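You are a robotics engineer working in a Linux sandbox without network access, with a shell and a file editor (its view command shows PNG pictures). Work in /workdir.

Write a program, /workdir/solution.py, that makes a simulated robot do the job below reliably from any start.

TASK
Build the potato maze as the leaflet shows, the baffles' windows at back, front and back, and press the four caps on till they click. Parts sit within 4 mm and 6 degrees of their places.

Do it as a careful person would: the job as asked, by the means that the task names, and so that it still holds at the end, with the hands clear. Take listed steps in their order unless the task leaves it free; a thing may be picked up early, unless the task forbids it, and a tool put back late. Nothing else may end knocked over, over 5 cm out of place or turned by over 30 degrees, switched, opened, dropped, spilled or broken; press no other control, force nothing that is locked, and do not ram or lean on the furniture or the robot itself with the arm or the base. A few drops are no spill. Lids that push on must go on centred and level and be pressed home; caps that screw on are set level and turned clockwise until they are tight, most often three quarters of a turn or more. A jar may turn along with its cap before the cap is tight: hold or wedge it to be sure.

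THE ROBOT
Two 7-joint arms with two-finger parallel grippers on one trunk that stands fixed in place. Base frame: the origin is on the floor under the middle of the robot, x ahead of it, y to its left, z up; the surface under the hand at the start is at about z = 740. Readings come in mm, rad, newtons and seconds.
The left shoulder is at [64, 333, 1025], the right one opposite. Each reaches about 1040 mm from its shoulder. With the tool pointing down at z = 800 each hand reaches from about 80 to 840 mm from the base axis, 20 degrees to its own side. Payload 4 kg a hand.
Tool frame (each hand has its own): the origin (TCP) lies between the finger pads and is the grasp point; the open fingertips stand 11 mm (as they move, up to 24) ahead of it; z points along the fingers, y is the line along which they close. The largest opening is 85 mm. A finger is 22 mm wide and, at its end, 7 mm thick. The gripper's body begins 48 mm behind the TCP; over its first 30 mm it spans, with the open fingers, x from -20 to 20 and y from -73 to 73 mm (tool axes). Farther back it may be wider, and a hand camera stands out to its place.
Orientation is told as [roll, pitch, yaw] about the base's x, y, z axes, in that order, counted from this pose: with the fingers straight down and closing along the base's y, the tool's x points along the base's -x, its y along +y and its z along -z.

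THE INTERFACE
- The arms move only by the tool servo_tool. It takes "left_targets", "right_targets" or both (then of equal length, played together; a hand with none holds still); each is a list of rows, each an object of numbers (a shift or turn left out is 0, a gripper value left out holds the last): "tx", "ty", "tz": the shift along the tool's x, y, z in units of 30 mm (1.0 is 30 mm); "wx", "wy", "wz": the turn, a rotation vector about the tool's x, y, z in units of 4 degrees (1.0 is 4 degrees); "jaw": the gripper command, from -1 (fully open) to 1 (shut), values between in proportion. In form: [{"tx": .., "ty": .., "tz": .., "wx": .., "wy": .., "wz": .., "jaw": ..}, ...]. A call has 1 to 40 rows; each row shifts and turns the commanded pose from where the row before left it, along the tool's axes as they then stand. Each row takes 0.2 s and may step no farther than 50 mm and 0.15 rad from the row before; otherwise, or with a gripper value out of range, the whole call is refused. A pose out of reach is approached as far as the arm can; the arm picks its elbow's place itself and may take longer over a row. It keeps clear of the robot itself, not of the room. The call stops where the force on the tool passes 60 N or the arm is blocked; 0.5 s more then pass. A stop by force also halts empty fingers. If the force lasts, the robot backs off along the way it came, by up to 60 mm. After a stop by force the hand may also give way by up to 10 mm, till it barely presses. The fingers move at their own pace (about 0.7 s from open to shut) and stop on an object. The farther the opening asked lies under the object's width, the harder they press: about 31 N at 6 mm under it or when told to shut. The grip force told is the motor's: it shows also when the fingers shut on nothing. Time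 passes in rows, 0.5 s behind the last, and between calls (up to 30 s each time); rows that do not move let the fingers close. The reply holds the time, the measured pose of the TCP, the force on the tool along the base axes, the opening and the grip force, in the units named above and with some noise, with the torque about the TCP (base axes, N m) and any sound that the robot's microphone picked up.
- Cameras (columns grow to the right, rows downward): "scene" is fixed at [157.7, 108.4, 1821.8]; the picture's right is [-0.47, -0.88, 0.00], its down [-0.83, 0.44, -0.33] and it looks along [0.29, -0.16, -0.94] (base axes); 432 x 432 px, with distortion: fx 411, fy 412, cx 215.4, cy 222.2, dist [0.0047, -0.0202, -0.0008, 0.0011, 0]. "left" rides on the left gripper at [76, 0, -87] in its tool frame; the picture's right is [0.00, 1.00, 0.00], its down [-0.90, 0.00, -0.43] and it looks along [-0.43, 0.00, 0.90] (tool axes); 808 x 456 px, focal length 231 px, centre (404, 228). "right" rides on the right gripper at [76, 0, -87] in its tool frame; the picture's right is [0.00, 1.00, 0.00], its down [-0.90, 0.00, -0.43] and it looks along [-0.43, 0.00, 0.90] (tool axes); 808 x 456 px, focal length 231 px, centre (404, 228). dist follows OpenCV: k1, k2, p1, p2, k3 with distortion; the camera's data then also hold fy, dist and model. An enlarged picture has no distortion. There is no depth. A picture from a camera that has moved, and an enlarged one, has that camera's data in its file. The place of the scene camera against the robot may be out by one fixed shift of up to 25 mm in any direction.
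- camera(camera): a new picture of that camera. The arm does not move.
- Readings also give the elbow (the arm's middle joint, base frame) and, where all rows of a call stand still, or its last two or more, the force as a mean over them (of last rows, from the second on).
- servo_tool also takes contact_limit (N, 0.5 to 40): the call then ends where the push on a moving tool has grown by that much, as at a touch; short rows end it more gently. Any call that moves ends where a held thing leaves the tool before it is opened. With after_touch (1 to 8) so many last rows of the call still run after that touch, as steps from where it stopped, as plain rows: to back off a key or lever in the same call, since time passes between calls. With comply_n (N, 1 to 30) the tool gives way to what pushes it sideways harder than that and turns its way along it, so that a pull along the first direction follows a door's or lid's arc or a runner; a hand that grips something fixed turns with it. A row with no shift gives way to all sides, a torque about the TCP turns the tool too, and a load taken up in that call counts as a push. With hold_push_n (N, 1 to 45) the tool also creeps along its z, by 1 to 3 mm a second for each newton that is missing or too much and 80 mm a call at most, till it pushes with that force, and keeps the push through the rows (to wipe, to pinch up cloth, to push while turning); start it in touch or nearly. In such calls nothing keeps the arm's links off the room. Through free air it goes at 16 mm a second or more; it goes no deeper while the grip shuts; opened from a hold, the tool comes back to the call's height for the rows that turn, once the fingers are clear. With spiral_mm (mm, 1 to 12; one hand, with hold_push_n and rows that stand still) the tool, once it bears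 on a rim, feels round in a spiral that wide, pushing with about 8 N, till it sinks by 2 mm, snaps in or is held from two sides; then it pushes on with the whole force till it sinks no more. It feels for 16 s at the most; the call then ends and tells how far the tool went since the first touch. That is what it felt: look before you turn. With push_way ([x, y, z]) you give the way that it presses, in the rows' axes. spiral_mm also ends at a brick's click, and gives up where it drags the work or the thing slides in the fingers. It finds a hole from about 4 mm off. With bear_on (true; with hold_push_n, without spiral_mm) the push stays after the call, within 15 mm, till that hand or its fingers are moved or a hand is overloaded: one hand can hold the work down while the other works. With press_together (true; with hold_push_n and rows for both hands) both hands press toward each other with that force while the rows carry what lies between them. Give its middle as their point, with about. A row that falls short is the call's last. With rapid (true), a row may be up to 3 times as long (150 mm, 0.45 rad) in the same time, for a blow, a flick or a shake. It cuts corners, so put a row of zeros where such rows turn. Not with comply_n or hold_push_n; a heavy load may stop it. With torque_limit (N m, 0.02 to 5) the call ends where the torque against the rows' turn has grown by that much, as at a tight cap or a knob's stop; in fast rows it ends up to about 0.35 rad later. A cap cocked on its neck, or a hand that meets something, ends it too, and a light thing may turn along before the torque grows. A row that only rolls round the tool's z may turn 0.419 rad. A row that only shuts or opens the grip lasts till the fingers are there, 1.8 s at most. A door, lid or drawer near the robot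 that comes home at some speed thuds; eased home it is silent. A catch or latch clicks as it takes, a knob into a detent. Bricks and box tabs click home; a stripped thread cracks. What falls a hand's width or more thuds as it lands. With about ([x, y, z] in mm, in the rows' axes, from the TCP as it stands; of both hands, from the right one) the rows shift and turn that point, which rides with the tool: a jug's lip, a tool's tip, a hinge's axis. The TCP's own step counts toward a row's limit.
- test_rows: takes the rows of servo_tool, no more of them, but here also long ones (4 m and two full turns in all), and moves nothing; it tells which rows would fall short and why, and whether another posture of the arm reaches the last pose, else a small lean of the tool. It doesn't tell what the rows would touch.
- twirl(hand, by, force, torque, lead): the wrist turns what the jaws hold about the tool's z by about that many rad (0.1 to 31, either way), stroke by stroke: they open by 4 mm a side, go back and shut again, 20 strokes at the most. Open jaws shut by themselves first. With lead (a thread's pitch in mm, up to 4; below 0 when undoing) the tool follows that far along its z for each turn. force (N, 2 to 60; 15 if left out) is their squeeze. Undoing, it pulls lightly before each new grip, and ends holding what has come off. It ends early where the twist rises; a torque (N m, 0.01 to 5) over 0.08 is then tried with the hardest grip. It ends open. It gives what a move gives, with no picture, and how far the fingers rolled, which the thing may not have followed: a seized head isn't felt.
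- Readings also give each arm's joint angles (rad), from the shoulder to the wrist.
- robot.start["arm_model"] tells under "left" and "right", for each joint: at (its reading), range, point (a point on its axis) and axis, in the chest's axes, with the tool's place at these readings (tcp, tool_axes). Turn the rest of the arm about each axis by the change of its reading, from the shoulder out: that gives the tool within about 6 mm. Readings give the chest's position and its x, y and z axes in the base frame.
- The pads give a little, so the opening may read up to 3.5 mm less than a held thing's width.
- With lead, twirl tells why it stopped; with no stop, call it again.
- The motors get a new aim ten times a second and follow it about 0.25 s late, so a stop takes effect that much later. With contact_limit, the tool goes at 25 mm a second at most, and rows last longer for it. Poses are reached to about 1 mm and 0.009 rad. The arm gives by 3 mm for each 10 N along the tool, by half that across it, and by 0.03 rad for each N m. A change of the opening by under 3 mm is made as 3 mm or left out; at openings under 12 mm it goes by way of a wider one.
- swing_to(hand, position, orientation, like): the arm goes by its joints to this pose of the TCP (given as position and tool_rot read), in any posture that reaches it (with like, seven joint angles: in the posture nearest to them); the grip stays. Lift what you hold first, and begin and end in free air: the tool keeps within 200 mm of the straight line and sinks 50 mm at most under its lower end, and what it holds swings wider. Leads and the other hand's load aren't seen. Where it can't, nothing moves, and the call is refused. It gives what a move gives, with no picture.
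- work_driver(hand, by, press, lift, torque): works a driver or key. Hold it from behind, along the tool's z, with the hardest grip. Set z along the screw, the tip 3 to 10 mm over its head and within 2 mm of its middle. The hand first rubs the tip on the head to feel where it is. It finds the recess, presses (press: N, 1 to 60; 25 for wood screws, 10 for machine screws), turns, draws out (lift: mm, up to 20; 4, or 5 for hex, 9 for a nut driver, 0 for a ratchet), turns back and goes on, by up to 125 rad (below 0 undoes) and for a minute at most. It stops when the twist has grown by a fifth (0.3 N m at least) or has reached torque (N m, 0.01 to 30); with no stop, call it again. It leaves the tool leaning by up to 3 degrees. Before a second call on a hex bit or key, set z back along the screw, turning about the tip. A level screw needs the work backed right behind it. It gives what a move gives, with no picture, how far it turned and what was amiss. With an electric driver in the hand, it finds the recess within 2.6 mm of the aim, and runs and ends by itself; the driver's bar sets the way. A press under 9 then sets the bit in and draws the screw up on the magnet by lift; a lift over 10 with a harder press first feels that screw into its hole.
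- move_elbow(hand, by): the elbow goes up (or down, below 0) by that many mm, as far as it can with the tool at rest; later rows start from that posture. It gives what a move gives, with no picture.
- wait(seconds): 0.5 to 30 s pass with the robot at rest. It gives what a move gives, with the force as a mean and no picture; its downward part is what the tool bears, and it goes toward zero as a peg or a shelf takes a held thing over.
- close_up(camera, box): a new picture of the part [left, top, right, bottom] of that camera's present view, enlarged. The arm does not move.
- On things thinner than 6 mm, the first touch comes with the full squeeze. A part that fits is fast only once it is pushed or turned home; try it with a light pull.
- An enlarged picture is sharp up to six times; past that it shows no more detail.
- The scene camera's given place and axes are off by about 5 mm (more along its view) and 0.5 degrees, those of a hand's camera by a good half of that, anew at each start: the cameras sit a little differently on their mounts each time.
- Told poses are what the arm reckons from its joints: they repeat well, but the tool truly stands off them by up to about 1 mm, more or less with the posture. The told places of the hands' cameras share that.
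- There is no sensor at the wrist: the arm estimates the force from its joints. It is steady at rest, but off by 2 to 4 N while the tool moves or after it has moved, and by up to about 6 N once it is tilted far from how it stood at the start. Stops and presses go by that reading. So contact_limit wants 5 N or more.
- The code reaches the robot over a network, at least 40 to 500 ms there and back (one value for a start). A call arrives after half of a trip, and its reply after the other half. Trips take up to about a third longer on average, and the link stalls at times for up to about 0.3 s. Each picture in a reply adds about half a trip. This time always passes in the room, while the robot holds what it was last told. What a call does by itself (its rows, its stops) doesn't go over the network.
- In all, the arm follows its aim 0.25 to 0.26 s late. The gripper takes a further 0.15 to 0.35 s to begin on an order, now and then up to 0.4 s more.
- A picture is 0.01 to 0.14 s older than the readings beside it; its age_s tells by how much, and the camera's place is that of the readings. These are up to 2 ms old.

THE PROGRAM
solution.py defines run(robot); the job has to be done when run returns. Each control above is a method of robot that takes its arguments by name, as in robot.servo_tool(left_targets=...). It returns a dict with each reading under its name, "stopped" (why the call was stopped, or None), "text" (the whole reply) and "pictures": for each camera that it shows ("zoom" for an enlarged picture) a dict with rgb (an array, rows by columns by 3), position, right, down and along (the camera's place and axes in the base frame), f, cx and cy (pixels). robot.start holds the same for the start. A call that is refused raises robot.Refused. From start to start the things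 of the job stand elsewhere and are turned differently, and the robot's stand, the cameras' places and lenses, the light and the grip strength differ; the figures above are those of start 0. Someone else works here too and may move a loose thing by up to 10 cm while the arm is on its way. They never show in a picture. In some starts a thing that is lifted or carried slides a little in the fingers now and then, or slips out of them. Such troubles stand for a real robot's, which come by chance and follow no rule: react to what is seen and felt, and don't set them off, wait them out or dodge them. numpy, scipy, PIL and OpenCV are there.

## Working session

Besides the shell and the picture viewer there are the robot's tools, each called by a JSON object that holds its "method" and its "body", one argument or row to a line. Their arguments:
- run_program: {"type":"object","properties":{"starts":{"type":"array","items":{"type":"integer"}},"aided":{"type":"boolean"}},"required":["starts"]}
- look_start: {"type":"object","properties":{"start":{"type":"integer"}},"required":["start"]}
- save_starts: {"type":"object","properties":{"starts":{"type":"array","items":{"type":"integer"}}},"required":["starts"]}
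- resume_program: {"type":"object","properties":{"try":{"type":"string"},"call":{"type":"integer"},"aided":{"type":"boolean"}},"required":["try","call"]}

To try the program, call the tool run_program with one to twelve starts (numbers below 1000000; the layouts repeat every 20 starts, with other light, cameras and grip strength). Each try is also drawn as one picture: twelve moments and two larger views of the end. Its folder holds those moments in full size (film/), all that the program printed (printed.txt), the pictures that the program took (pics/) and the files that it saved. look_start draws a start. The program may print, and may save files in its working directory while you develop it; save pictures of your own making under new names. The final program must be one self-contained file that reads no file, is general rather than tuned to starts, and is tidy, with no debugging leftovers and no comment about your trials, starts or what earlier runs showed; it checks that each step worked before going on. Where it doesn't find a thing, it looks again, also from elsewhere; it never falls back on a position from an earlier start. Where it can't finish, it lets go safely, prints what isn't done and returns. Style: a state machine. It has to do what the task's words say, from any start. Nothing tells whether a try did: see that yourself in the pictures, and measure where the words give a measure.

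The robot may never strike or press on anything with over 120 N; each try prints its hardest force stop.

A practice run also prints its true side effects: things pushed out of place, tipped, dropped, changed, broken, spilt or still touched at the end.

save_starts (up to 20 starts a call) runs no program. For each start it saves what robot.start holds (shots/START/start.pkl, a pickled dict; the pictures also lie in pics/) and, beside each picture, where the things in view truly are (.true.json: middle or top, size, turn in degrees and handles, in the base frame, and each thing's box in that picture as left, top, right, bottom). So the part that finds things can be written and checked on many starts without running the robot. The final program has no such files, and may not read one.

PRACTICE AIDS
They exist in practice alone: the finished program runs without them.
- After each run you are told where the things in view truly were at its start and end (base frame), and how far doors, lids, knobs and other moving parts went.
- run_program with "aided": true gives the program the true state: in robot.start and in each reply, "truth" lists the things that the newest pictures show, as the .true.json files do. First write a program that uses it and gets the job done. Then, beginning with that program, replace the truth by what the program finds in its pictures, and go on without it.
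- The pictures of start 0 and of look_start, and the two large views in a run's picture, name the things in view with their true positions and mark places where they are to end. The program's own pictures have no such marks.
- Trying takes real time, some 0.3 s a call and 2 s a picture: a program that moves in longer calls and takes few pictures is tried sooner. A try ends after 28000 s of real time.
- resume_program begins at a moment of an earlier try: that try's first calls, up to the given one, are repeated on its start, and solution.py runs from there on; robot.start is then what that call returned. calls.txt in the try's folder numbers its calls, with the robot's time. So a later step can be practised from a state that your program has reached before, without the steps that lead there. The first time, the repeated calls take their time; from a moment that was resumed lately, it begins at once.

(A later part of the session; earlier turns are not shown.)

```bash
cd /workdir && ls -la . src dev && wc -l src/*.py && cat src/a_head.py src/b_geom.py src/c_shapes.py
```

```text
.:
total 116
drwxr-xr-x 11 agent agent  4096 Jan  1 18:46 .
drwxr-xr-x 22 root  root   4096 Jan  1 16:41 ..
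drwxr-xr-x  2 agent agent  4096 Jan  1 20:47 __pycache__
drwxr-xr-x  2 agent agent  4096 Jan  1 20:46 dev
drwxr-xr-x  4 agent agent  4096 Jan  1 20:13 old
drwxr-xr-x  2 agent agent  4096 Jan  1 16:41 pics
drwxr-xr-x 41 agent agent  4096 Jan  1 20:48 runs
drwxr-xr-x 22 agent agent  4096 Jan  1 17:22 shots
-rw-r--r--  1 agent agent 69467 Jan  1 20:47 solution.py
drwxr-xr-x  2 agent agent  4096 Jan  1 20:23 src
drwxr-xr-x  3 agent agent  4096 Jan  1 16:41 start0
drwxr-xr-x  2 agent agent  4096 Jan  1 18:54 v

dev:
total 224
drwxr-xr-x  2 agent agent  4096 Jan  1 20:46 .
drwxr-xr-x 11 agent agent  4096 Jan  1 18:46 ..
-rwxr-xr-x  1 agent agent   178 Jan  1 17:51 build.sh
-rw-r--r--  1 agent agent  2284 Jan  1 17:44 cal1.py
-rw-r--r--  1 agent agent  2323 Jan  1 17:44 core.py
-rw-r--r--  1 agent agent  4076 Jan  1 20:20 dry.py
-rw-r--r--  1 agent agent  2341 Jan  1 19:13 e1.py
-rw-r--r--  1 agent agent  9351 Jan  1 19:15 e2.py
-rw-r--r--  1 agent agent  3510 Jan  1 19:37 e3.py
-rw-r--r--  1 agent agent  3131 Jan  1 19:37 e4.py
-rw-r--r--  1 agent agent   577 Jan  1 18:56 ed.py
-rw-r--r--  1 agent agent   702 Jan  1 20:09 elb.py
-rw-r--r--  1 agent agent   913 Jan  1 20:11 fitstat.py
-rw-r--r--  1 agent agent  1304 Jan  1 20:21 fk.py
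-rw-r--r--  1 agent agent  2152 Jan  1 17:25 lib0.py
-rw-r--r--  1 agent agent  4883 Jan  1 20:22 log.py
-rw-r--r--  1 agent agent   675 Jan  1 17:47 m1.py
-rw-r--r--  1 agent agent  1351 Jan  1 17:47 meas.py
-rw-r--r--  1 agent agent   649 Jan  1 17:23 mont.py
-rw-r--r--  1 agent agent  3458 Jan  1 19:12 off.py
-rw-r--r--  1 agent agent  1615 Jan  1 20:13 refit.py
-rw-r--r--  1 agent agent  1281 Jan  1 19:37 slides.py
-rw-r--r--  1 agent agent   531 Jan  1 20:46 slides2.py
-rw-r--r--  1 agent agent 63377 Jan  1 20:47 sol.py
-rw-r--r--  1 agent agent   923 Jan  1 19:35 sumr.py
-rw-r--r--  1 agent agent  1399 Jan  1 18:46 t1.py
-rw-r--r--  1 agent agent  2492 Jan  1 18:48 t2.py
-rw-r--r--  1 agent agent  2515 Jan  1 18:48 t3.py
-rw-r--r--  1 agent agent   837 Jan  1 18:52 t4.py
-rw-r--r--  1 agent agent   700 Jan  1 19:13 t5.py
-rw-r--r--  1 agent agent   434 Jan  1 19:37 t6.py
-rw-r--r--  1 agent agent  1751 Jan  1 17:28 vis.py
-rw-r--r--  1 agent agent  2179 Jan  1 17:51 x1.py
-rw-r--r--  1 agent agent  3815 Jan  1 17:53 x2.py
-rw-r--r--  1 agent agent  2226 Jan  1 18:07 x3.py
-rw-r--r--  1 agent agent  2632 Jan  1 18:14 x4.py
-rw-r--r--  1 agent agent  1207 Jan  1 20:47 x5.py
-rw-r--r--  1 agent agent   951 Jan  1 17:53 xlib.py

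src:
total 84
drwxr-xr-x  2 agent agent  4096 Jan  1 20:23 .
drwxr-xr-x 11 agent agent  4096 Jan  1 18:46 ..
-rw-r--r--  1 agent agent  1569 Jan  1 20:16 a_head.py
-rw-r--r--  1 agent agent  2043 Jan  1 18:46 b_geom.py
-rw-r--r--  1 agent agent  9905 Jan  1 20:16 c_shapes.py
-rw-r--r--  1 agent agent 10356 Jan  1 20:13 d_vision.py
-rw-r--r--  1 agent agent  9278 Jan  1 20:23 e_hand.py
-rw-r--r--  1 agent agent 10275 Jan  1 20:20 f_bench.py
-rw-r--r--  1 agent agent 19951 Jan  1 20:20 g_build.py
   31 src/a_head.py
   75 src/b_geom.py
  191 src/c_shapes.py
  192 src/d_vision.py
  192 src/e_hand.py
  171 src/f_bench.py
  403 src/g_build.py
 1255 total
"""Builds the potato maze with two arms, guided by the hand cameras."""
import cv2
import numpy as np
from scipy.optimize import least_squares
from scipy.spatial.transform import Rotation

# The robot (mm, rad).
SHOULDERS = {"left": np.array([62.0, 332.0, 1025.0]), "right": np.array([62.0, -332.0, 1025.0])}
UPPER_ARM, FOREARM, WRIST_TO_TCP = 421.0, 314.0, 309.5
POINTING_DOWN = np.diag([1.0, -1.0, -1.0])
CAMERA_PLACE = np.array([76.0, 0.0, -87.0])
CAMERA_AXES = np.array([[0.0, 1.0, 0.0], [-0.9035, 0.0, -0.4287], [-0.4287, 0.0, 0.9035]]).T
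CAMERA_SIZE, CAMERA_FOCAL = np.array([808.0, 456.0]), 231.0
WIDEST_TWIST = np.radians(150)
UP = np.array([0.0, 0.0, 1.0])
TABLE = 740.0
FREE_AIR = TABLE + 152.0  # nothing of the kit stands this high

# The kit (mm). The maze's frame lies in the middle of the base's top: the pot is at -x, the back at +y.
BASE_HEIGHT = 24.0
CORNERS = [(-105.0, 50.0), (105.0, 50.0), (105.0, -50.0), (-105.0, -50.0)]
SLOTS, RECESS_X = (-18.0, 23.0, 64.0), -60.6
SOCKET_DEPTH, SLOT_DEPTH, RECESS_DEPTH = 17.0, 14.0, 6.0
POST_HEIGHT, PIN_HEIGHT, WALL_HEIGHT, BAFFLE_HEIGHT, POT_HEIGHT, SOIL_HEIGHT = 108.0, 16.0, 89.0, 102.0, 37.0, 26.0
LID_THICKNESS, CAP_HEIGHT, TRAY_FLOOR = 4.0, 17.0, 4.0
RACK_HEIGHT, RACK_SLOT_DEPTH, RACK_PITCH = 22.0, 15.0, 40.0
STAND_HEIGHT, STAND_HOLE_DEPTH, STAND_PITCH = 25.0, 16.0, 54.0

# Colours, as the logarithms of red / green and of green / blue.
WOOD, CREAM, BROWN, CLAY = (0.27, 0.19), (0.14, 0.13), (0.33, 0.33), (0.55, 0.13)
RED, GREEN, YELLOW, GREY = (0.98, 0.0), (-0.4, 0.29), (0.28, 0.7), (0.08, -0.05)


# ---------------------------------------------------------------- geometry

def spin(vector):
    return Rotation.from_rotvec(vector).as_matrix()


def rotation_vector(matrix):
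    return Rotation.from_matrix(matrix).as_rotvec()


def turn(angle):
    return spin([0.0, 0.0, angle])


def wrap(angle, period=2 * np.pi):
    return (angle + period / 2) % period - period / 2


def heading(vector):
    return float(np.arctan2(vector[1], vector[0]))


def flat_distance(a, b):
    return float(np.hypot(a[0] - b[0], a[1] - b[1]))


class Frame:
    """A rigid pose: a place and three axes, which may be given as a yaw."""

    def __init__(self, place, axes=0.0):
        self.place = np.array(place, float)
        self.axes = turn(axes) if np.isscalar(axes) else np.array(axes, float)

    @property
    def yaw(self):
        return heading(self.axes[:, 0])

    @property
    def lean(self):
        return float(np.arccos(min(1.0, abs(self.axes[2, 2]))))

    def __matmul__(self, other):
        return Frame(self.at(other.place), self.axes @ other.axes)

    def inverse(self):
        return Frame(-self.axes.T @ self.place, self.axes.T)

    def at(self, points):
        return np.asarray(points, float) @ self.axes.T + self.place

    def local(self, points):
        return (np.asarray(points, float) - self.place) @ self.axes

    def shifted(self, shift):
        return Frame(self.place + shift, self.axes)

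    def raised(self, height):
        return self.shifted(height * UP)

    def moved(self, x=0.0, y=0.0, z=0.0, yaw=0.0):
        return self @ Frame([x, y, z], yaw)

    def nudged(self, change):
        """Shifted along and turned about its own axes by the six numbers."""
        return self @ Frame(change[:3], spin(change[3:]))

    def upright(self):
        return Frame(self.place, self.yaw)


def tool_pose(place, yaw, lean=0.0):
    """Fingers down, the camera on the side of the yaw. A lean swings the fingertips to that side."""
    return Frame(place, turn(yaw) @ spin([0.0, -lean, 0.0]) @ POINTING_DOWN)


# ---------------------------------------------------------------- shapes
# An outline is an array of rows, each a point on an edge and the edge's direction there.
# A box is its lowest and its highest corner.

def polyline(corners, step=2.0):
    rows = []
    for start, end in zip(np.array(corners[:-1], float), np.array(corners[1:], float)):
        length = np.linalg.norm(end - start)
        count = max(1, int(length / step))
        shares = (np.arange(count)[:, None] + 0.5) / count
        rows.append(np.hstack([start + shares * (end - start), np.tile((end - start) / length, (count, 1))]))
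    return np.vstack(rows)


def rectangle(x, y, length, width, z=0.0, step=2.0):
    signs = ((-1, -1), (1, -1), (1, 1), (-1, 1), (-1, -1))
    return polyline([(x + a * length / 2, y + b * width / 2, z) for a, b in signs], step)


def circle(x, y, radius, z=0.0, count=36):
    angle = np.arange(count) * 2 * np.pi / count
    cos, sin, zero = np.cos(angle), np.sin(angle), np.zeros(count)
    return np.stack([x + radius * cos, y + radius * sin, zero + z, -sin, cos, zero], 1)


def box(length, width, low, high, x=0.0, y=0.0):
    return np.array([[x - length / 2, y - width / 2, low], [x + length / 2, y + width / 2, high]])


def lathe(*profile):
    """Points on a convex body of revolution, from its radii at some heights."""
    return np.vstack([circle(0, 0, radius, z, 72)[:, :3] for radius, z in profile])


def silhouette(body, eye, count=48):
    view = body.mean(0) - eye
    axes = Rotation.align_vectors([view], [UP])[0].as_matrix()
    seen = (body - eye) @ axes
    flat = seen[:, :2] / seen[:, 2:]
    hull = cv2.convexHull((1000 * flat).astype(np.float32), returnPoints=False)[:, 0]
    hull = np.r_[hull, hull[0]]
    covered = np.r_[0, np.cumsum(np.linalg.norm(np.diff(flat[hull], axis=0), axis=1))]
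    wanted = (np.arange(count) + 0.5) / count * covered[-1]
    side = np.searchsorted(covered, wanted) - 1
    way = np.diff(body[hull], axis=0)[side]
    points = body[hull[side]] + way * ((wanted - covered[side]) / np.diff(covered)[side])[:, None]
    return np.hstack([points, way / np.linalg.norm(way, axis=1, keepdims=True)])


class Shape:
    """How a kind of thing looks: its sharp edges, its round bodies, the boxes that it fills,
    spots that have its colour, and how many turns about its axis leave it the same (0: any)."""

    def __init__(self, boxes, edges=(), bodies=(), colour=WOOD, spots=(), symmetry=2):
        self.boxes, self.bodies = np.array(boxes), bodies
        self.edges = np.vstack([np.zeros((0, 6)), *edges])
        self.colour, self.spots, self.symmetry = np.array(colour), np.array(spots, float).reshape(-1, 3), symmetry
        self.low, self.high = self.boxes[:, 0].min(0), self.boxes[:, 1].max(0)
        self.corners = np.stack(np.meshgrid(*zip(self.low, self.high)), -1).reshape(-1, 3)


def panel_shape(length, height, colour):
    edges = [rectangle(0, 0, length, 4, z, 3.0) for z in (0, height)]
    for x in (-length / 2, length / 2):
        edges += [polyline([(x, y, 0), (x, y, height)], 3.0) for y in (-2, 2)]
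        edges += [polyline([(x, -1.2, z), (x, 1.2, z)], 0.4) for z in (0, height)]
    spots = [(x, 0, height) for x in np.linspace(-length / 2 + 5, length / 2 - 5, 12)]
    return Shape([box(length, 4, 0, height)], edges, colour=colour, spots=spots)


def post_shape():
    half, lip, core, top = 9.8, 2.4, 5.0, POST_HEIGHT
    boxes = [box(2 * half, 2 * half, 0, SOCKET_DEPTH), box(2 * core, 2 * core, 0, top), box(7, 7, top, top + PIN_HEIGHT)]
    boxes += [box(half - lip, half - lip, 0, top, a * (half + lip) / 2, b * (half + lip) / 2)
              for a in (-1, 1) for b in (-1, 1)]
    rim = [(-half, -half), (-lip, -half), (-lip, -core), (lip, -core), (lip, -half), (half, -half)]
    side = np.vstack([polyline([(x, y, top) for x, y in rim], 1.2),
                      polyline([(-half, -half, top), (-half, -half, 0)], 4.0),
                      polyline([(-half, -half, 0), (half, -half, 0)], 1.2),
                      polyline([(-lip, -half, top), (-lip, -half, SOCKET_DEPTH), (lip, -half, SOCKET_DEPTH),
                                (lip, -half, top)], 4.0)])
    edges = [(side.reshape(-1, 3) @ turn(k * np.pi / 2)).reshape(-1, 6) for k in range(4)]
    spots = [(x, y, top) for x in (-6, 6) for y in (-6, 6)]
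    pin = lathe((3.5, top), (3.5, top + 11), (1.65, top + PIN_HEIGHT))
    return Shape(boxes, edges + [circle(0, 0, 1.65, top + PIN_HEIGHT, 48)], [pin], spots=spots, symmetry=4)


def grid(length, width, z):
    return [(x * length, y * width, z) for x in np.linspace(-0.5, 0.5, 6) for y in np.linspace(-0.5, 0.5, 4)]


BAFFLE = panel_shape(90, BAFFLE_HEIGHT, GREY)
WINDOW_WALL, SHORT_WALL = panel_shape(88, WALL_HEIGHT, YELLOW), panel_shape(88, WALL_HEIGHT, GREEN)
LONG_WALL, PANE = panel_shape(198, WALL_HEIGHT, GREEN), panel_shape(198, WALL_HEIGHT, CREAM)
RACK_ORDER = (WINDOW_WALL, BAFFLE, BAFFLE, BAFFLE, SHORT_WALL, PANE, LONG_WALL)
POST = post_shape()
BASE = Shape([box(244, 134, -BASE_HEIGHT, 0)],
             [rectangle(0, 0, 241.8, 131.9, step=5.0), circle(RECESS_X, 0, 23.3)]
             + [rectangle(x, y, 20, 20) for x, y in CORNERS] + [rectangle(x, 0, 4.4, 90.6, step=3.0) for x in SLOTS],
             spots=grid(200, 70, 0), symmetry=1)
RACK = Shape([box(224, 278, -RACK_HEIGHT, 0)],
             [rectangle(0, 0, 224, 279, step=4.0)]
             + [rectangle(0, (k - 3) * RACK_PITCH, 2 * shape.high[0] + 2, 5, step=4.0)
                for k, shape in enumerate(RACK_ORDER)],
             colour=CREAM, spots=grid(200, 250, 0), symmetry=1)
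STAND = Shape([box(221, 40, -STAND_HEIGHT, 0)],
              [rectangle(0, 0, 221, 40)] + [rectangle((k - 1.5) * STAND_PITCH, 0, 20.8, 20.8) for k in range(4)],
              spots=[(x, y, 0) for x in np.linspace(-105, 105, 9) for y in (-15, 15)], symmetry=1)
POT = Shape([box(54, 54, 0, POT_HEIGHT)], [circle(0, 0, 27, POT_HEIGHT), circle(0, 0, 23.8, POT_HEIGHT)],
            [lathe((20.7, 0), (27, POT_HEIGHT))], CLAY, circle(0, 0, 25.5, POT_HEIGHT, 24)[:, :3], 0)
POTATO = Shape([box(37, 37, 0, 42), box(10, 10, 42, 55)], (),
               [lathe((13.5, 0), (17, 6), (18.8, 14), (18.8, 24), (16.3, 35), (7, 41.5))],
               BROWN, circle(0, 0, 12, 30, 12)[:, :3], 0)
LID = Shape([box(240, 130, 0, LID_THICKNESS), box(23, 23, LID_THICKNESS, 27)],
            [rectangle(0, 0, 240, 130, z, 4.0) for z in (0, LID_THICKNESS)]
            + [circle(x, y, 4.75, LID_THICKNESS, 20) for x, y in CORNERS],
            colour=GREEN, spots=grid(190, 110, LID_THICKNESS))
CAP = Shape([box(20, 20, 0, CAP_HEIGHT)], (), [lathe((9.3, 0), (10, 1.2), (10, 14.8), (9.3, 16.4), (7.8, CAP_HEIGHT))],
            RED, circle(0, 0, 5, CAP_HEIGHT - 3, 8)[:, :3], 0)


def finger_reach(opening):
    """How far the fingertips stand ahead of the TCP."""
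    return float(np.interp(opening, [20, 37, 54, 70, 85], [24, 22.6, 20, 16.5, 11]))


def gripper_shape(opening):
    tip, boxes = finger_reach(opening), [box(30, 76, -78, -48), box(76, 90, -200, -78)]
    for side in (-1, 1):
        for length, width, out, near, far in ((22, 7.5, 0, 0, 38), (16, 9, 7, 8, 45), (28, 24, 6, 40, 60),
                                              (36, 44 - opening / 6, 0, 60, 100)):
            boxes.append(box(length, width, tip - far, tip - near, y=side * (opening / 2 + out + width / 2)))
    return Shape(boxes)


def gripper_skin(opening):
    """Points on the lower faces of the gripper and of its camera."""
    boxes = [*gripper_shape(opening).boxes, box(66, 50, -125, -70, x=72)]
    return np.vstack([np.stack(np.meshgrid(*(np.linspace(low[k], high[k], 2 + int((high[k] - low[k]) / 10))
                                             for k in (0, 1)), high[2]), -1).reshape(-1, 3) for low, high in boxes])


class Thing:
    """Something of the kit, where it was last seen. It moves along with its holder: another thing or a hand."""

    def __init__(self, name, shape, offset=None, holder=None):
        self.name, self.shape, self.offset, self.holder = name, shape, offset, holder

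    @property
    def pose(self):
        return self.holder.pose @ self.offset if self.holder else self.offset

    @pose.setter
    def pose(self, pose):
        self.offset = self.holder.pose.inverse() @ pose if self.holder else pose

    @property
    def corners(self):
        return self.pose.at(self.shape.corners)

    def pass_to(self, holder):
        pose, self.holder = self.pose, holder
        self.pose = pose

    def distance(self, points):
        local = self.pose.local(points)[..., None, :]
        outside = np.maximum(self.shape.boxes[:, 0] - local, local - self.shape.boxes[:, 1])
        return np.linalg.norm(np.maximum(outside, 0), axis=-1).min(-1)

    def hides(self, points, eye):
        start = self.pose.local(points)[:, None]
        ray = self.pose.local(eye) - start + 1e-9
        first, second = (self.shape.boxes[:, 0] + 0.05 - start) / ray, (self.shape.boxes[:, 1] - 0.05 - start) / ray
        enter, leave = np.minimum(first, second).max(2), np.maximum(first, second).min(2)
        return (np.maximum(enter, 0) < np.minimum(leave, 1)).any(1)

    def outline(self, eye, others, members=()):
        """The edges of the thing, and of these members, that show from the eye, in the thing's own frame."""
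        found = []
        for thing in (self, *members):
            pose, edges = thing.pose, thing.shape.edges
            edges = edges[~thing.hides(pose.at(edges[:, :3]), eye)]
            edges = np.vstack([edges] + [silhouette(body, pose.local(eye)) for body in thing.shape.bodies])
            for other in others:
                if other is not thing:
                    edges = edges[~other.hides(pose.at(edges[:, :3]), eye)]
            frame = self.pose.inverse() @ pose
            found.append(np.hstack([frame.at(edges[:, :3]), edges[:, 3:] @ frame.axes.T]))
        return np.vstack(found)
```

```bash
cd /workdir && cat src/d_vision.py src/e_hand.py
```

```text
# ---------------------------------------------------------------- pictures

class Picture:
    """A hand camera's picture, with the fingers that stand in it."""

    def __init__(self, data, hand):
        self.hand = hand
        self.focal, self.centre = data["f"], np.array([data["cx"], data["cy"]])
        axes = np.array([data["right"], data["down"], data["along"]]).T
        self.told = Frame(data["position"], Rotation.from_matrix(axes).as_matrix())
        self.light = cv2.GaussianBlur(np.asarray(data["rgb"], np.float32), (0, 0), 0.9) + 12.0
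        self.gripper = Thing("gripper", gripper_shape(hand.width), hand.pose)

    @property
    def camera(self):
        return self.told.nudged(self.hand.mount)

    def project(self, points):
        seen = self.camera.local(points)
        return self.centre + self.focal * seen[..., :2] / np.maximum(seen[..., 2:], 1.0)

    def shows(self, pixels, margin=3.0):
        return np.all((pixels > margin) & (pixels < np.array(self.light.shape[1::-1]) - margin), axis=-1)

    def sample(self, pixels):
        spots = (pixels - 0.5).astype(np.float32)
        return cv2.remap(self.light, spots[..., 0], spots[..., 1], cv2.INTER_LINEAR, borderMode=cv2.BORDER_REPLICATE)

    def visible(self, points, others):
        seen = self.shows(self.project(points))
        for other in [self.gripper, *others]:
            seen &= ~other.hides(points, self.camera.place)
        return seen

    def colours(self, points):
        return np.log(self.sample(self.project(points)[None])[0])

    def edge_peaks(self, pixels, normals, spans, count=5):
        """The strongest edges within each point's span (px): their offsets and their clearness (0 to 1)."""
        span = np.ceil(spans.max())
        steps = np.arange(-span - 1, span + 1.01, 0.5)
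        rays = pixels[:, None] + steps[None, :, None] * normals[:, None]
        along = normals[:, None, ::-1] * [1, -1]
        profile = np.mean([self.sample(rays + k * along) for k in range(-2, 3)], 0)
        slope = np.linalg.norm(profile[:, 2:] - profile[:, :-2], axis=2)
        contrast = np.linalg.norm(np.log(profile[:, 3:-1] / profile[:, 1:-3]), axis=2) / np.sqrt(3)
        before, middle, after = slope[:, :-2], slope[:, 1:-1], slope[:, 2:]
        strength = contrast * ((middle >= before) & (middle > after) & (abs(steps[2:-2]) <= spans[:, None]))
        offsets = steps[2:-2] + 0.25 * (before - after) / np.minimum(before - 2 * middle + after, -1e-6)
        best = np.argsort(-strength, 1)[:, :count]
        offsets, strength = np.take_along_axis(offsets, best, 1), np.take_along_axis(strength, best, 1)
        floor = np.maximum(0.025, 0.15 * strength[:, :1])
        return np.clip(offsets, -span, span), strength ** 3 / (strength ** 3 + floor ** 3)

    def plan_view(self, centre, z, half, step):
        """On a level square around the centre: the edges' directions (doubled angles, as complex numbers),
        the same counted from the direction that upright edges take there, and the colours."""
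        line = np.arange(-2 * half, 2 * half + 1) * step / 2
        points = np.stack(np.meshgrid(centre[0] + line, centre[1] + line, [z], indexing="ij"), -1)[:, :, 0]
        pixels = self.project(points)
        view = cv2.GaussianBlur(np.log(self.sample(pixels)), (0, 0), 0.7)
        slope = np.gradient(view, axis=0) + 1j * np.gradient(view, axis=1)
        field = (slope ** 2).mean(2) / ((abs(slope) ** 2).mean(2) + 0.03 ** 2) * self.shows(pixels)
        field = (cv2.GaussianBlur(field.real, (0, 0), 1.3) + 1j * cv2.GaussianBlur(field.imag, (0, 0), 1.3))[::2, ::2]
        outward = (points[::2, ::2] - self.camera.place) @ [1, -1j, 0]
        upright = field * outward ** 2 / (abs(outward) ** 2 + 30 ** 2)
        return field.astype(np.complex64), upright.real, np.where(self.shows(pixels)[..., None], view, 0)[::2, ::2]


def colour_match(colours, colour):
    return np.exp(-((-np.diff(colours) - colour) ** 2).sum(-1) / (2 * 0.17 ** 2))


def best_change(offsets, clearness, slopes, blur, reach, start):
    """The change, in standard deviations, that lays the most outline points on edges. Many starts
    climb while the edges are sharpened from the reach down to their own blur; the best one remains.
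    Points count for more where few others tell the same, as at the ends of a long thing."""
    changes = start[None]
    if reach.max() > 1.5:
        changes = np.vstack([changes, np.random.default_rng(0).normal(size=(255, len(start)))])
    leverage = (slopes * np.linalg.solve(slopes.T @ slopes + np.eye(len(start)), slopes.T).T).sum(1)
    trust = min(0.1, 15.0 / len(slopes)) * np.clip(leverage / leverage.mean(), 0.5, 8.0)
    for width in [*np.geomspace(reach / 4, 0.2, 6), 0, 0]:
        sigma = np.hypot(blur, width)
        misses = offsets - ((changes - start) @ slopes.T)[..., None]
        likeness = clearness * np.exp(-0.5 * (misses / sigma[:, None]) ** 2)
        score = likeness.max(2) @ trust - 0.1 * (changes ** 2).sum(1)
        keep = np.argsort(-score)[:max(1, len(changes) // 2)]
        changes, likeness, misses = changes[keep], likeness[keep] * (trust / sigma ** 2)[:, None], misses[keep]
        curvature = (likeness.sum(2)[:, None] * slopes.T) @ slopes + np.eye(len(start))
        pull = (likeness * misses).sum(2) @ slopes - changes
        changes = changes + np.linalg.solve(curvature, pull[..., None])[..., 0]
    return changes[0]


def fit(thing, pictures, spread, others=(), pivot=None):
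    """Moves the thing until its outline lies on the pictures' edges, and returns the share that does.
    The spread tells how far it may shift along and turn about the pivot's axes; six more numbers
    let the camera's mount change too."""
    pivot, hand = pivot or thing.pose, pictures[0].hand
    held, mount = pivot.inverse() @ thing.pose, hand.mount
    scale = np.diag(np.r_[spread, np.zeros(12 - len(spread))])[np.flatnonzero(spread)]
    change = np.zeros(len(scale))
    members = [other for other in others if other.holder is thing and other.shape in (POST, LID)]

    def apply(values):
        thing.pose, hand.mount = pivot.nudged((values @ scale)[:6]) @ held, mount + (values @ scale)[6:]

    def measure(picture, leeway):
        edges = thing.outline(picture.camera.place, [picture.gripper, *others], members)
        edges = edges[picture.shows(picture.project(thing.pose.at(edges[:, :3])))]
        if not len(edges):
            return None
        points = thing.pose.at(edges[:, :3])
        pixels, size = picture.project(points), picture.camera.local(points)[:, 2:] / picture.focal
        normals = (picture.project(thing.pose.at(edges[:, :3] + 0.1 * edges[:, 3:])) - pixels)[:, ::-1] * [-1, 1]
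        normals /= np.linalg.norm(normals, axis=1, keepdims=True) + 1e-9
        slopes = []
        for step in 0.01 * np.eye(len(change)):
            apply(change + step)
            slopes.append(((picture.project(thing.pose.at(edges[:, :3])) - pixels) * normals).sum(1) / 0.01)
        apply(change)
        slopes = np.transpose(slopes) * size
        reach = 1 + leeway * np.linalg.norm(slopes, axis=1)
        offsets, clearness = picture.edge_peaks(pixels, normals, np.clip(reach / size[:, 0], 3, 120))
        return offsets * size, clearness, slopes, np.hypot(0.15, 0.5 * size[:, 0]), reach

    for leeway in (2.5, 0.0, 0.0):
        found = [rows for rows in (measure(picture, leeway) for picture in pictures) if rows]
        if sum(len(rows[0]) for rows in found) < 12:
            apply(0 * change)
            return 0.0
        offsets, clearness, slopes, blur, reach = map(np.concatenate, zip(*found))
        step = best_change(offsets, clearness, slopes, blur, reach, change) - change
        change += step
        apply(change)
    misses = offsets - (slopes @ step)[:, None]
    return float((clearness * (abs(misses) < 0.25 + 1.5 * blur[:, None])).max(1).mean())


def search(things, picture, centre, radius, yaws, count=3):
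    """The poses within the radius where the first thing, with the others that it bears, best matches the picture."""
    lead, step = things[0], 3.0 if radius > 100 and len(yaws) > 1 else 2.0
    edges, spots = lead.outline(lead.pose.at(1e5 * UP), things, things[1:]), []
    for thing in things:
        frame = lead.pose.inverse() @ thing.pose
        spots += [(frame.at(spot), thing.shape.colour) for spot in thing.shape.spots]
    edges = edges[(abs(edges[:, 5]) < 0.5) | ((edges[:, 2] > 10) & (np.round(edges[:, 2] / 4) % 6 == 0))]
    edges = edges[::1 + len(edges) // 160]
    cells = int(radius / step)
    margin = int(np.hypot(edges[:, 0], edges[:, 1]).max() / step) + 2
    views, matches, best = {}, {}, []

    def window(image, point):
        x, y = margin + np.round(point[:2] / step).astype(int)
        return image[x:x + 2 * cells + 1, y:y + 2 * cells + 1]

    def view(point):
        z = 4 * round(point[2] / 4)
        if z not in views:
            views[z] = picture.plan_view(centre, lead.pose.place[2] + z, cells + margin, step)
        return views[z]

    def match(point, colour):
        key = (round(point[2] / 4), *colour)
        if key not in matches:
            matches[key] = colour_match(view(point)[2], colour)
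        return matches[key]

    def agreement(row):
        if abs(row[5]) > 0.5:
            return -window(view(row)[1], row)
        return -(window(view(row)[0], row) * complex(row[3], -row[4]) ** 2).real

    for yaw in yaws:
        turned = (edges.reshape(-1, 3) @ turn(yaw).T).reshape(-1, 6)
        score = sum(map(agreement, turned)) / len(edges)
        if spots:
            score *= 0.2 + sum(window(match(spot, colour), turn(yaw) @ spot) for spot, colour in spots) / len(spots)
        for _ in range(count):
            x, y = np.unravel_index(np.argmax(score), score.shape)
            place = [centre[0] + (x - cells) * step, centre[1] + (y - cells) * step, lead.pose.place[2]]
            best.append((float(score[x, y]), Frame(place, yaw)))
            score[max(0, x - 5):x + 6, max(0, y - 5):y + 6] = -1
    poses = []
    for score, pose in sorted(best, key=lambda item: -item[0]):
        if len(poses) < count and not any(flat_distance(pose.place, other.place) < 12
                                          and abs(wrap(pose.yaw - other.yaw)) < 0.2 for _, other in poses):
            poses.append((score, pose))
    return poses


# ---------------------------------------------------------------- the hands

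class Setback(Exception):
    """Something did not work as it should."""


class Link:
    """The robot, with its newest readings and the clicks that it has heard."""

    def __init__(self, robot):
        self.robot, self.readings, self.clicks = robot, dict(robot.start), 0

    def call(self, tool, **arguments):
        try:
            reply = getattr(self.robot, tool)(**arguments)
        except self.robot.Refused as refusal:
            raise Setback(f"the robot refused a call: {refusal}") from refusal
        self.readings.update(reply)
        heard = " ".join(line for line in reply["text"].splitlines() if "heard" in line)
        self.clicks += "snap" in heard or "click" in heard
        return reply


class Hand:
    """One arm with its gripper and its camera."""

    def __init__(self, link, side):
        self.link, self.side = link, side
        self.shoulder, self.outward = SHOULDERS[side], 1 if side == "left" else -1
        self.mount = np.zeros(6)
        self.forget_aim()

    def reading(self, name):
        return np.array(self.link.readings[f"{self.side}_{name}"], float)

    @property
    def pose(self):
        axes = Rotation.from_euler("xyz", self.reading("tool_rot")).as_matrix()
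        return Frame(self.reading("position"), axes @ np.diag([-1.0, 1.0, -1.0]))

    @property
    def width(self):
        return float(self.reading("gripper_width"))

    @property
    def force(self):
        return float(np.linalg.norm(self.reading("contact_force")))

    def arm(self, pose):
        """From the shoulder to the wrist."""
        return pose.at([0.0, 0.0, -WRIST_TO_TCP]) - self.shoulder

    def spare_reach(self, pose):
        return UPPER_ARM + FOREARM - np.linalg.norm(self.arm(pose))

    def spare_bend(self, pose):
        """How far the wrist is from where the upper arm stands upright and the shoulder may spin round."""
        return np.linalg.norm(self.arm(pose) - UPPER_ARM * UP) - FOREARM

    def twist(self, pose):
        """The wrist's turn at a pose: 0 with the camera away from the shoulder. It cannot pass half a turn."""
        return wrap(pose.yaw - heading(self.arm(pose)))

    def within_reach(self, pose):
        """The pose, drawn towards the shoulder or away from it as far as the arm needs."""
        arm = self.arm(pose)
        distance = np.hypot(arm[0], arm[1])
        nearest = np.sqrt(max(280.0 ** 2, (FOREARM + 65) ** 2 - (UPPER_ARM - arm[2]) ** 2))
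        wanted = np.clip(distance, nearest, np.sqrt((UPPER_ARM + FOREARM - 30) ** 2 - arm[2] ** 2))
        return pose.shifted(arm * [1, 1, 0] * (wanted / distance - 1))

    def straighten(self):
        """Brings the elbow back up if it has sagged to one side, and unwinds a shoulder that has spun round."""
        elbow = self.reading("elbow") - self.shoulder
        if abs((elbow @ turn(heading(self.arm(self.pose))))[1]) > 135:
            self.link.call("move_elbow", hand=self.side, by=200)
            self.forget_aim()
        if abs(self.reading("joint angles")[2]) > 1.2:
            self.move([self.within_reach(self.aim.shifted(self.arm(self.aim) * [-0.9, -0.9, 0]))], 200.0)
            like = self.reading("joint angles") * [0, 0, 0, 1, 0, 1, 1] + [-self.outward * heading(self.arm(self.pose)), 0.2, 0, 0, 0, 0, 0]
            self.link.call("swing_to", hand=self.side, position=self.reading("position").tolist(),
                           orientation=self.reading("tool_rot").tolist(), like=like.tolist())
            self.forget_aim()

    def path(self, stops, speed):
        """Poses 0.2 s apart that lead through the stops, easing in and out of each leg."""
        poses, start = [], self.aim
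        joint = -self.outward * self.reading("joint angles")[6]
        yaw = heading(self.arm(start)) + joint + wrap(self.twist(start) - joint)
        for stop, pace in zip(stops, np.broadcast_to(speed, len(stops))):
            end_yaw = heading(self.arm(stop)) + self.twist(stop)
            lean = rotation_vector((turn(end_yaw - yaw) @ start.axes).T @ stop.axes)
            length = max(np.linalg.norm(stop.place - start.place) / (0.2 * pace),
                         np.hypot(end_yaw - yaw, 1.5 * np.linalg.norm(lean)) / 0.13)
            weights = np.ones(max(1, int(np.ceil(length))))
            if length > 2 and pace > 30:
                weights = np.r_[0.4, 0.7, weights[2:], 0.7, 0.4]
            for share in np.cumsum(weights) / weights.sum():
                axes = turn(share * (end_yaw - yaw)) @ start.axes @ spin(share * lean)
                poses.append(Frame(start.place + share * (stop.place - start.place), axes))
            start, yaw = stop, end_yaw
        return poses

    def forget_aim(self):
        self.aim, self.doubt = self.pose, np.diag([4.0] * 3 + [1e-4] * 3)

    def review_aim(self, shift):
        """Rows add up on the robot's commanded pose, which is not told: a Kalman filter keeps track of it."""
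        lever = np.eye(6)
        lever[:3, 3:] = np.cross(shift, np.eye(3))
        doubt = lever @ self.doubt @ lever.T + np.diag([0.005] * 3 + [1e-8] * 3)
        error = np.r_[self.pose.place - self.aim.place, rotation_vector(self.pose.axes @ self.aim.axes.T)]
        spread = doubt + np.diag([0.16] * 3 + [6e-6, 6e-6, 1.2e-5])
        if error @ np.linalg.solve(spread, error) > 50:
            self.forget_aim()
            return
        gain = doubt @ np.linalg.inv(spread)
        change = gain @ error
        self.aim = Frame(self.aim.place + change[:3], spin(change[3:]) @ self.aim.axes)
        self.doubt = doubt - gain @ doubt

    def servo(self, rows, **options):
        return self.link.call("servo_tool", **{f"{self.side}_targets": rows}, **options)["stopped"]

    def move(self, stops, speed, opening=None, **options):
        """Moves through the stops. Returns why the arm stopped early, or None."""
        poses, origin = self.path(stops, speed), self.aim
        for first in range(0, len(poses), 40):
            rows = []
            for pose in poses[first:first + 40]:
                step = self.aim.inverse() @ pose
                values = np.r_[step.place / 30.0, rotation_vector(step.axes) / np.radians(4)]
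                rows.append(dict(zip(("tx", "ty", "tz", "wx", "wy", "wz"), values.tolist())))
                self.aim = pose
            if opening is not None:
                rows[0]["jaw"] = 1 - opening / 42.5
            stopped = self.servo(rows, **options)
            if stopped:
                self.stop_on(poses, "row's line" in stopped)
                return stopped
        if self.force < 8:
            self.review_aim(self.aim.place - origin.place)
        return None

    def stop_on(self, poses, on_line):
        """After a touch the commanded pose lies on its way down, as low as the tool got."""
        if on_line and flat_distance(self.pose.place, poses[-1].place) < 4:
            self.aim = poses[-1].raised(self.pose.place[2] - poses[-1].place[2])
            self.doubt = self.doubt + np.diag([0.1, 0.1, 4.0, 0, 0, 0])
        else:
            self.forget_aim()

    def miss(self, goal):
        gap = self.pose.inverse() @ goal
        return np.linalg.norm(gap.place) + 150 * np.linalg.norm(rotation_vector(gap.axes))

    def go(self, *stops, speed=200.0, **options):
        """Moves through the stops and makes sure that the hand has got there."""
        stopped = self.move(stops, speed, **options)
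        for _ in range(2):
            if not stopped and self.miss(stops[-1]) > 4 and self.force < 8:
                stopped = self.move(stops[-1:], 80.0, **options)
        if stopped or self.miss(stops[-1]) > 10:
            raise Setback(f"the {self.side} hand did not get where it should: {stopped or 'it fell short'}")

    def travel(self, goal, height, opening=None):
        """Goes up to the height, across to above the goal and, minding any touch, down to it."""
        if self.aim.place[2] < height - 1:
            self.go(self.aim.raised(height - self.aim.place[2]))
        self.straighten()
        self.go(goal.raised(max(0.0, height - goal.place[2])), opening=opening)
        if goal.place[2] < height - 1:
            self.go(goal, contact_limit=9)

    def jaws(self, opening):
        self.servo([{"jaw": 1 - opening / 42.5}])

    def look(self, points=None, margin=6.0):
        """A picture, enlarged as far as it still shows the points."""
        if points is not None:
            seen = (self.pose @ Frame(CAMERA_PLACE, CAMERA_AXES)).nudged(self.mount).local(points)
            pixels = np.clip(CAMERA_SIZE / 2 + CAMERA_FOCAL * seen[:, :2] / np.maximum(seen[:, 2:], 1.0), 0, CAMERA_SIZE)
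            low, high = pixels.min(0) - margin, pixels.max(0) + margin
            share = max(1 / 6, ((high - low) / CAMERA_SIZE).max())
            if share < 0.9:
                half = share * CAMERA_SIZE / 2
                middle = np.clip((low + high) / 2, half, CAMERA_SIZE - half)
                frame = np.round(np.r_[middle - half, middle + half]).astype(int).tolist()
                return Picture(self.link.call("close_up", camera=self.side, box=frame)["pictures"]["zoom"], self)
        return Picture(self.link.call("camera", camera=self.side)["pictures"][self.side], self)
```

```bash
cd /workdir && cat src/f_bench.py
```

```text
# ---------------------------------------------------------------- what is where

# How far a thing may be from where it is thought to be: mm along and rad about its own axes.
ROUGHLY = np.array([3.0, 3.0, 3.0, 0.005, 0.005, 0.025])
STANDING = np.array([1.5, 1.5, 0.3, 0.0, 0.0, 0.012])
IN_SLOT = np.array([0.7, 0.4, 0.3, 0.04, 0.002, 0.005])
IN_SOCKET = np.array([0.3, 0.3, 0.3, 0.012, 0.012, 0.012])
MOUNTING = np.array([3.0, 3.0, 3.0, 0.006, 0.006, 0.006])
SEARCHED = np.array([5.0, 3.0, 0.3, 0.0, 0.0, 0.025])
POOR_FIT, FAIR_FIT, GOOD_FIT = 0.3, 0.5, 0.75
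LEAST_SCORE = {BASE: 0.22, RACK: 0.22, STAND: 0.15, LID: 0.3, POT: 0.33, POTATO: 0.48, CAP: 0.42}


class Bench:
    """The things on the table, and the hands that look at them."""

    def __init__(self, link):
        self.hands = [Hand(link, "left"), Hand(link, "right")]
        self.base, self.rack, self.stand = Thing("base", BASE), Thing("rack", RACK), Thing("post stand", STAND)
        self.pot, self.potato, self.lid = Thing("pot", POT), Thing("potato", POTATO), Thing("lid", LID)
        self.caps = [Thing(f"cap {k + 1}", CAP) for k in range(4)]
        self.posts = [Thing(f"post {k + 1}", POST, Frame([(k - 1.5) * STAND_PITCH, 0, -STAND_HOLE_DEPTH]), self.stand)
                      for k in range(4)]
        names = ("window wall", "baffle 1", "baffle 2", "baffle 3", "short wall", "clear pane", "long wall")
        self.panels = [Thing(name, shape, Frame([0, (k - 3) * RACK_PITCH, -RACK_SLOT_DEPTH]), self.rack)
                       for k, (name, shape) in enumerate(zip(names, RACK_ORDER))]
        self.kit = [self.base, self.rack, self.stand, self.lid, self.pot, self.potato, *self.caps, *self.posts, *self.panels]
        self.calibrated = set()

    @property
    def things(self):
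        """Those whose places are known."""
        return [thing for thing in self.kit if (thing.holder.offset if thing.holder in self.kit else thing.offset)]

    def fit(self, thing, pictures, spread, pivot=None):
        spread = spread * np.r_[np.ones(5), bool(thing.shape.symmetry), np.ones(len(spread) - 6)]
        return fit(thing, pictures, spread, self.things, pivot)

    def confirm(self, thing, pictures, spread, least=FAIR_FIT):
        """Refines the thing's pose if the pictures show it about there."""
        before = thing.offset
        if self.fit(thing, pictures, spread) >= least:
            return True
        thing.offset = before
        return False

    def recognise(self, thing, picture, centre, radius):
        """Looks for a thing that stands by itself: where it was, else anywhere within the radius."""
        before, shape = thing.offset, thing.shape
        level = TABLE + {BASE: BASE_HEIGHT, RACK: RACK_HEIGHT, STAND: STAND_HEIGHT}.get(shape, TRAY_FLOOR)
        sure = picture.hand in self.calibrated
        spread = STANDING if sure else ROUGHLY
        thing.offset = Frame([*centre[:2], level], before.yaw if before else 0.0)
        support = self.fit(thing, [picture], spread) if before and sure else 0.0
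        if support >= GOOD_FIT:
            return True
        best, best_pose = max(support, FAIR_FIT), thing.pose if support > FAIR_FIT else None
        yaws = np.radians(np.arange(0, 360 / shape.symmetry, 3)) if shape.symmetry else [0.0]
        group = [thing] + [other for other in self.kit if other.holder is thing]
        others = [other for other in self.things if other not in group and other.holder not in self.hands]
        for score, pose in search(group, picture, centre, radius, yaws, 6):
            if score > LEAST_SCORE[shape] and all(other.distance(pose.at([[0, 0, 1]]))[0] > 4 for other in others):
                thing.offset = pose
                support = self.fit(thing, [picture], np.maximum(spread, SEARCHED))
                if support + 0.5 * (score - 1.5 * LEAST_SCORE[shape]) > best:
                    best, best_pose = support + 0.5 * (score - 1.5 * LEAST_SCORE[shape]), thing.pose
        thing.offset = Frame([*best_pose.place[:2], level], best_pose.yaw) if best_pose else before
        return best_pose is not None

    def review(self, picture, things):
        """Looks in a wide picture for those of the things that may show well in it. Returns what it has found."""
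        found, eye = [], picture.camera.place
        for thing in things:
            if thing.offset is None:
                centre, radius = eye + picture.camera.axes[:, 2] * 100, 350
            elif thing.holder is None and flat_distance(thing.pose.place, eye) < 300:
                centre, radius = thing.pose.place, 130
                others = [other for other in self.things if thing not in (other, other.holder)]
                if picture.visible(thing.pose.at(thing.shape.spots), others).mean() < 0.3:
                    continue
            else:
                continue
            if self.recognise(thing, picture, centre, radius):
                found.append(thing)
        return found

    def take_turn(self, hand):
        """Gets the other hand out of this one's way."""
        for other in self.hands:
            if other is not hand:
                self.park(other)

    def park(self, hand):
        """Draws the hand back towards its shoulder, and no farther out than a little past the kit."""
        edge = max([0.0] + [(hand.outward * thing.corners[:, 1]).max() for thing in self.things if thing.holder is None])
        aside = np.clip(edge + 200 - abs(hand.shoulder[1]), 175, 230)
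        rest = tool_pose(hand.shoulder + [np.sqrt(355 ** 2 - aside ** 2), hand.outward * aside, -60], 0.0)
        if np.linalg.norm(hand.pose.place - rest.place) > 50:
            hand.travel(rest, self.safe_height(hand))

    def safe_height(self, hand):
        """Where the TCP must be for the fingers, and what they hold, to pass over everything."""
        held = [thing.pose.place[2] for thing in self.things if thing.holder is hand]
        return FREE_AIR + max([26.0] + [hand.pose.place[2] - foot for foot in held])

    def find(self, thing, hand=None, near=None):
        """Looks for a thing from above, from one place after another."""
        near = thing if thing.offset else near
        if near:
            spots = [near.pose.place[:2] + shift for shift in ([-50, 0], [-130, 60], [30, -50], [-150, -50])]
        else:
            spots = [(480, y) for y in (60, -260, 380, -100, -400, 540)]
        for spot, twist in zip(spots, (1.4, -1.4) * 3):
            looker = hand or min(self.hands, key=lambda each: flat_distance(each.shoulder, spot))
            yaw = heading(spot - looker.shoulder[:2]) + twist * looker.outward
            self.take_turn(looker)
            looker.travel(looker.within_reach(tool_pose([*spot, TABLE + 260], yaw).moved(x=-70)), self.safe_height(looker))
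            picture = looker.look()
            if self.review(picture, [thing]):
                return picture
        raise Setback(f"the {thing.name} is nowhere to be seen")

    def calibrate(self, hand, thing):
        """Finds how the hand's camera sits on its mount, from four views of a flat thing."""
        self.take_turn(hand)
        bearing, pictures, sightings = heading(thing.pose.place - hand.shoulder), [], []
        side, level = np.sign(hand.twist(hand.pose)), thing.pose.place[2]
        for twist, height, back, aside in ((2.0, 200, 50, 40), (0.9, 260, 50, -70), (-0.3, 185, 60, 0), (-1.4, 220, 50, 70)):
            pose = tool_pose([*thing.pose.place[:2], TABLE + height], bearing + side * twist).moved(-back, aside)
            hand.travel(hand.within_reach(pose), self.safe_height(hand))
            picture = hand.look(thing.corners, margin=15)
            if self.recognise(thing, picture, thing.pose.place, 40) and self.fit(thing, [picture], ROUGHLY) > FAIR_FIT:
                pictures.append(picture)
                sightings.append(picture.camera.local(thing.pose.place))

        def misfit(values):
            places = [picture.told.nudged(values[2:] * MOUNTING).at(seen) for picture, seen in zip(pictures, sightings)]
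            return np.r_[np.ravel(np.subtract(places, [*values[:2], level])), values[2:]]

        if len(pictures) > 2:
            values = least_squares(misfit, np.r_[thing.pose.place[:2], np.zeros(6)]).x
            thing.pose, hand.mount = Frame([*values[:2], level], thing.pose.yaw), values[2:] * MOUNTING
            self.fit(thing, pictures, np.r_[1.5, 1.5, 0.0, 0.0, 0.0, 0.01, MOUNTING / 1.5])
        if len(pictures) < 3 or self.fit(thing, pictures, np.r_[1.0, 1.0, 0.0, 0.0, 0.0, 0.005, MOUNTING / 3]) < GOOD_FIT:
            hand.mount, thing.offset = np.zeros(6), None
            raise Setback(f"the {hand.side} camera's views of the {thing.name} do not agree")
        self.calibrated.add(hand)

    def view(self, hand, pose, points, least_shift=0.0):
        """Moves to the spot around the pose that shows the points best, and takes a picture of them."""
        def worth(tool):
            camera = tool @ Frame(CAMERA_PLACE, CAMERA_AXES)
            seen = camera.local(points)
            shown = np.all(abs(seen[:, :2]) < 0.46 * CAMERA_SIZE / CAMERA_FOCAL * seen[:, 2:], axis=1)
            for thing in [Thing("gripper", gripper, Frame([0, 0, 0]), hand), *self.things]:
                posed = Thing(thing.name, thing.shape, tool @ thing.offset) if thing.holder is hand else thing
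                shown &= ~posed.hides(points, camera.place)
            return np.mean(shown / np.linalg.norm(seen, axis=1)) * (1 - flat_distance(tool.place, pose.place) / 700)

        gripper = gripper_shape(hand.width)
        shifts = [turn(pose.yaw + k * np.pi / 4) @ [length, 0, 0]
                  for length in (0, 35, 70, 130) if length >= least_shift for k in range(8 if length else 1)]
        hand.travel(max((hand.within_reach(pose.shifted(shift)) for shift in shifts), key=worth), self.safe_height(hand))
        return hand.look(np.vstack([points + [x, y, 0] for x in (-25, 25) for y in (-25, 25)]))

    def clearance(self, skins, part):
        """For each set of points, its distance from all but the part."""
        near = [thing for thing in self.things if thing is not part and thing.distance(skins[0, :1])[0] < 200]
        return np.min([np.full(len(skins), 99.0)] + [thing.distance(skins).min(1) for thing in near], axis=0)
```

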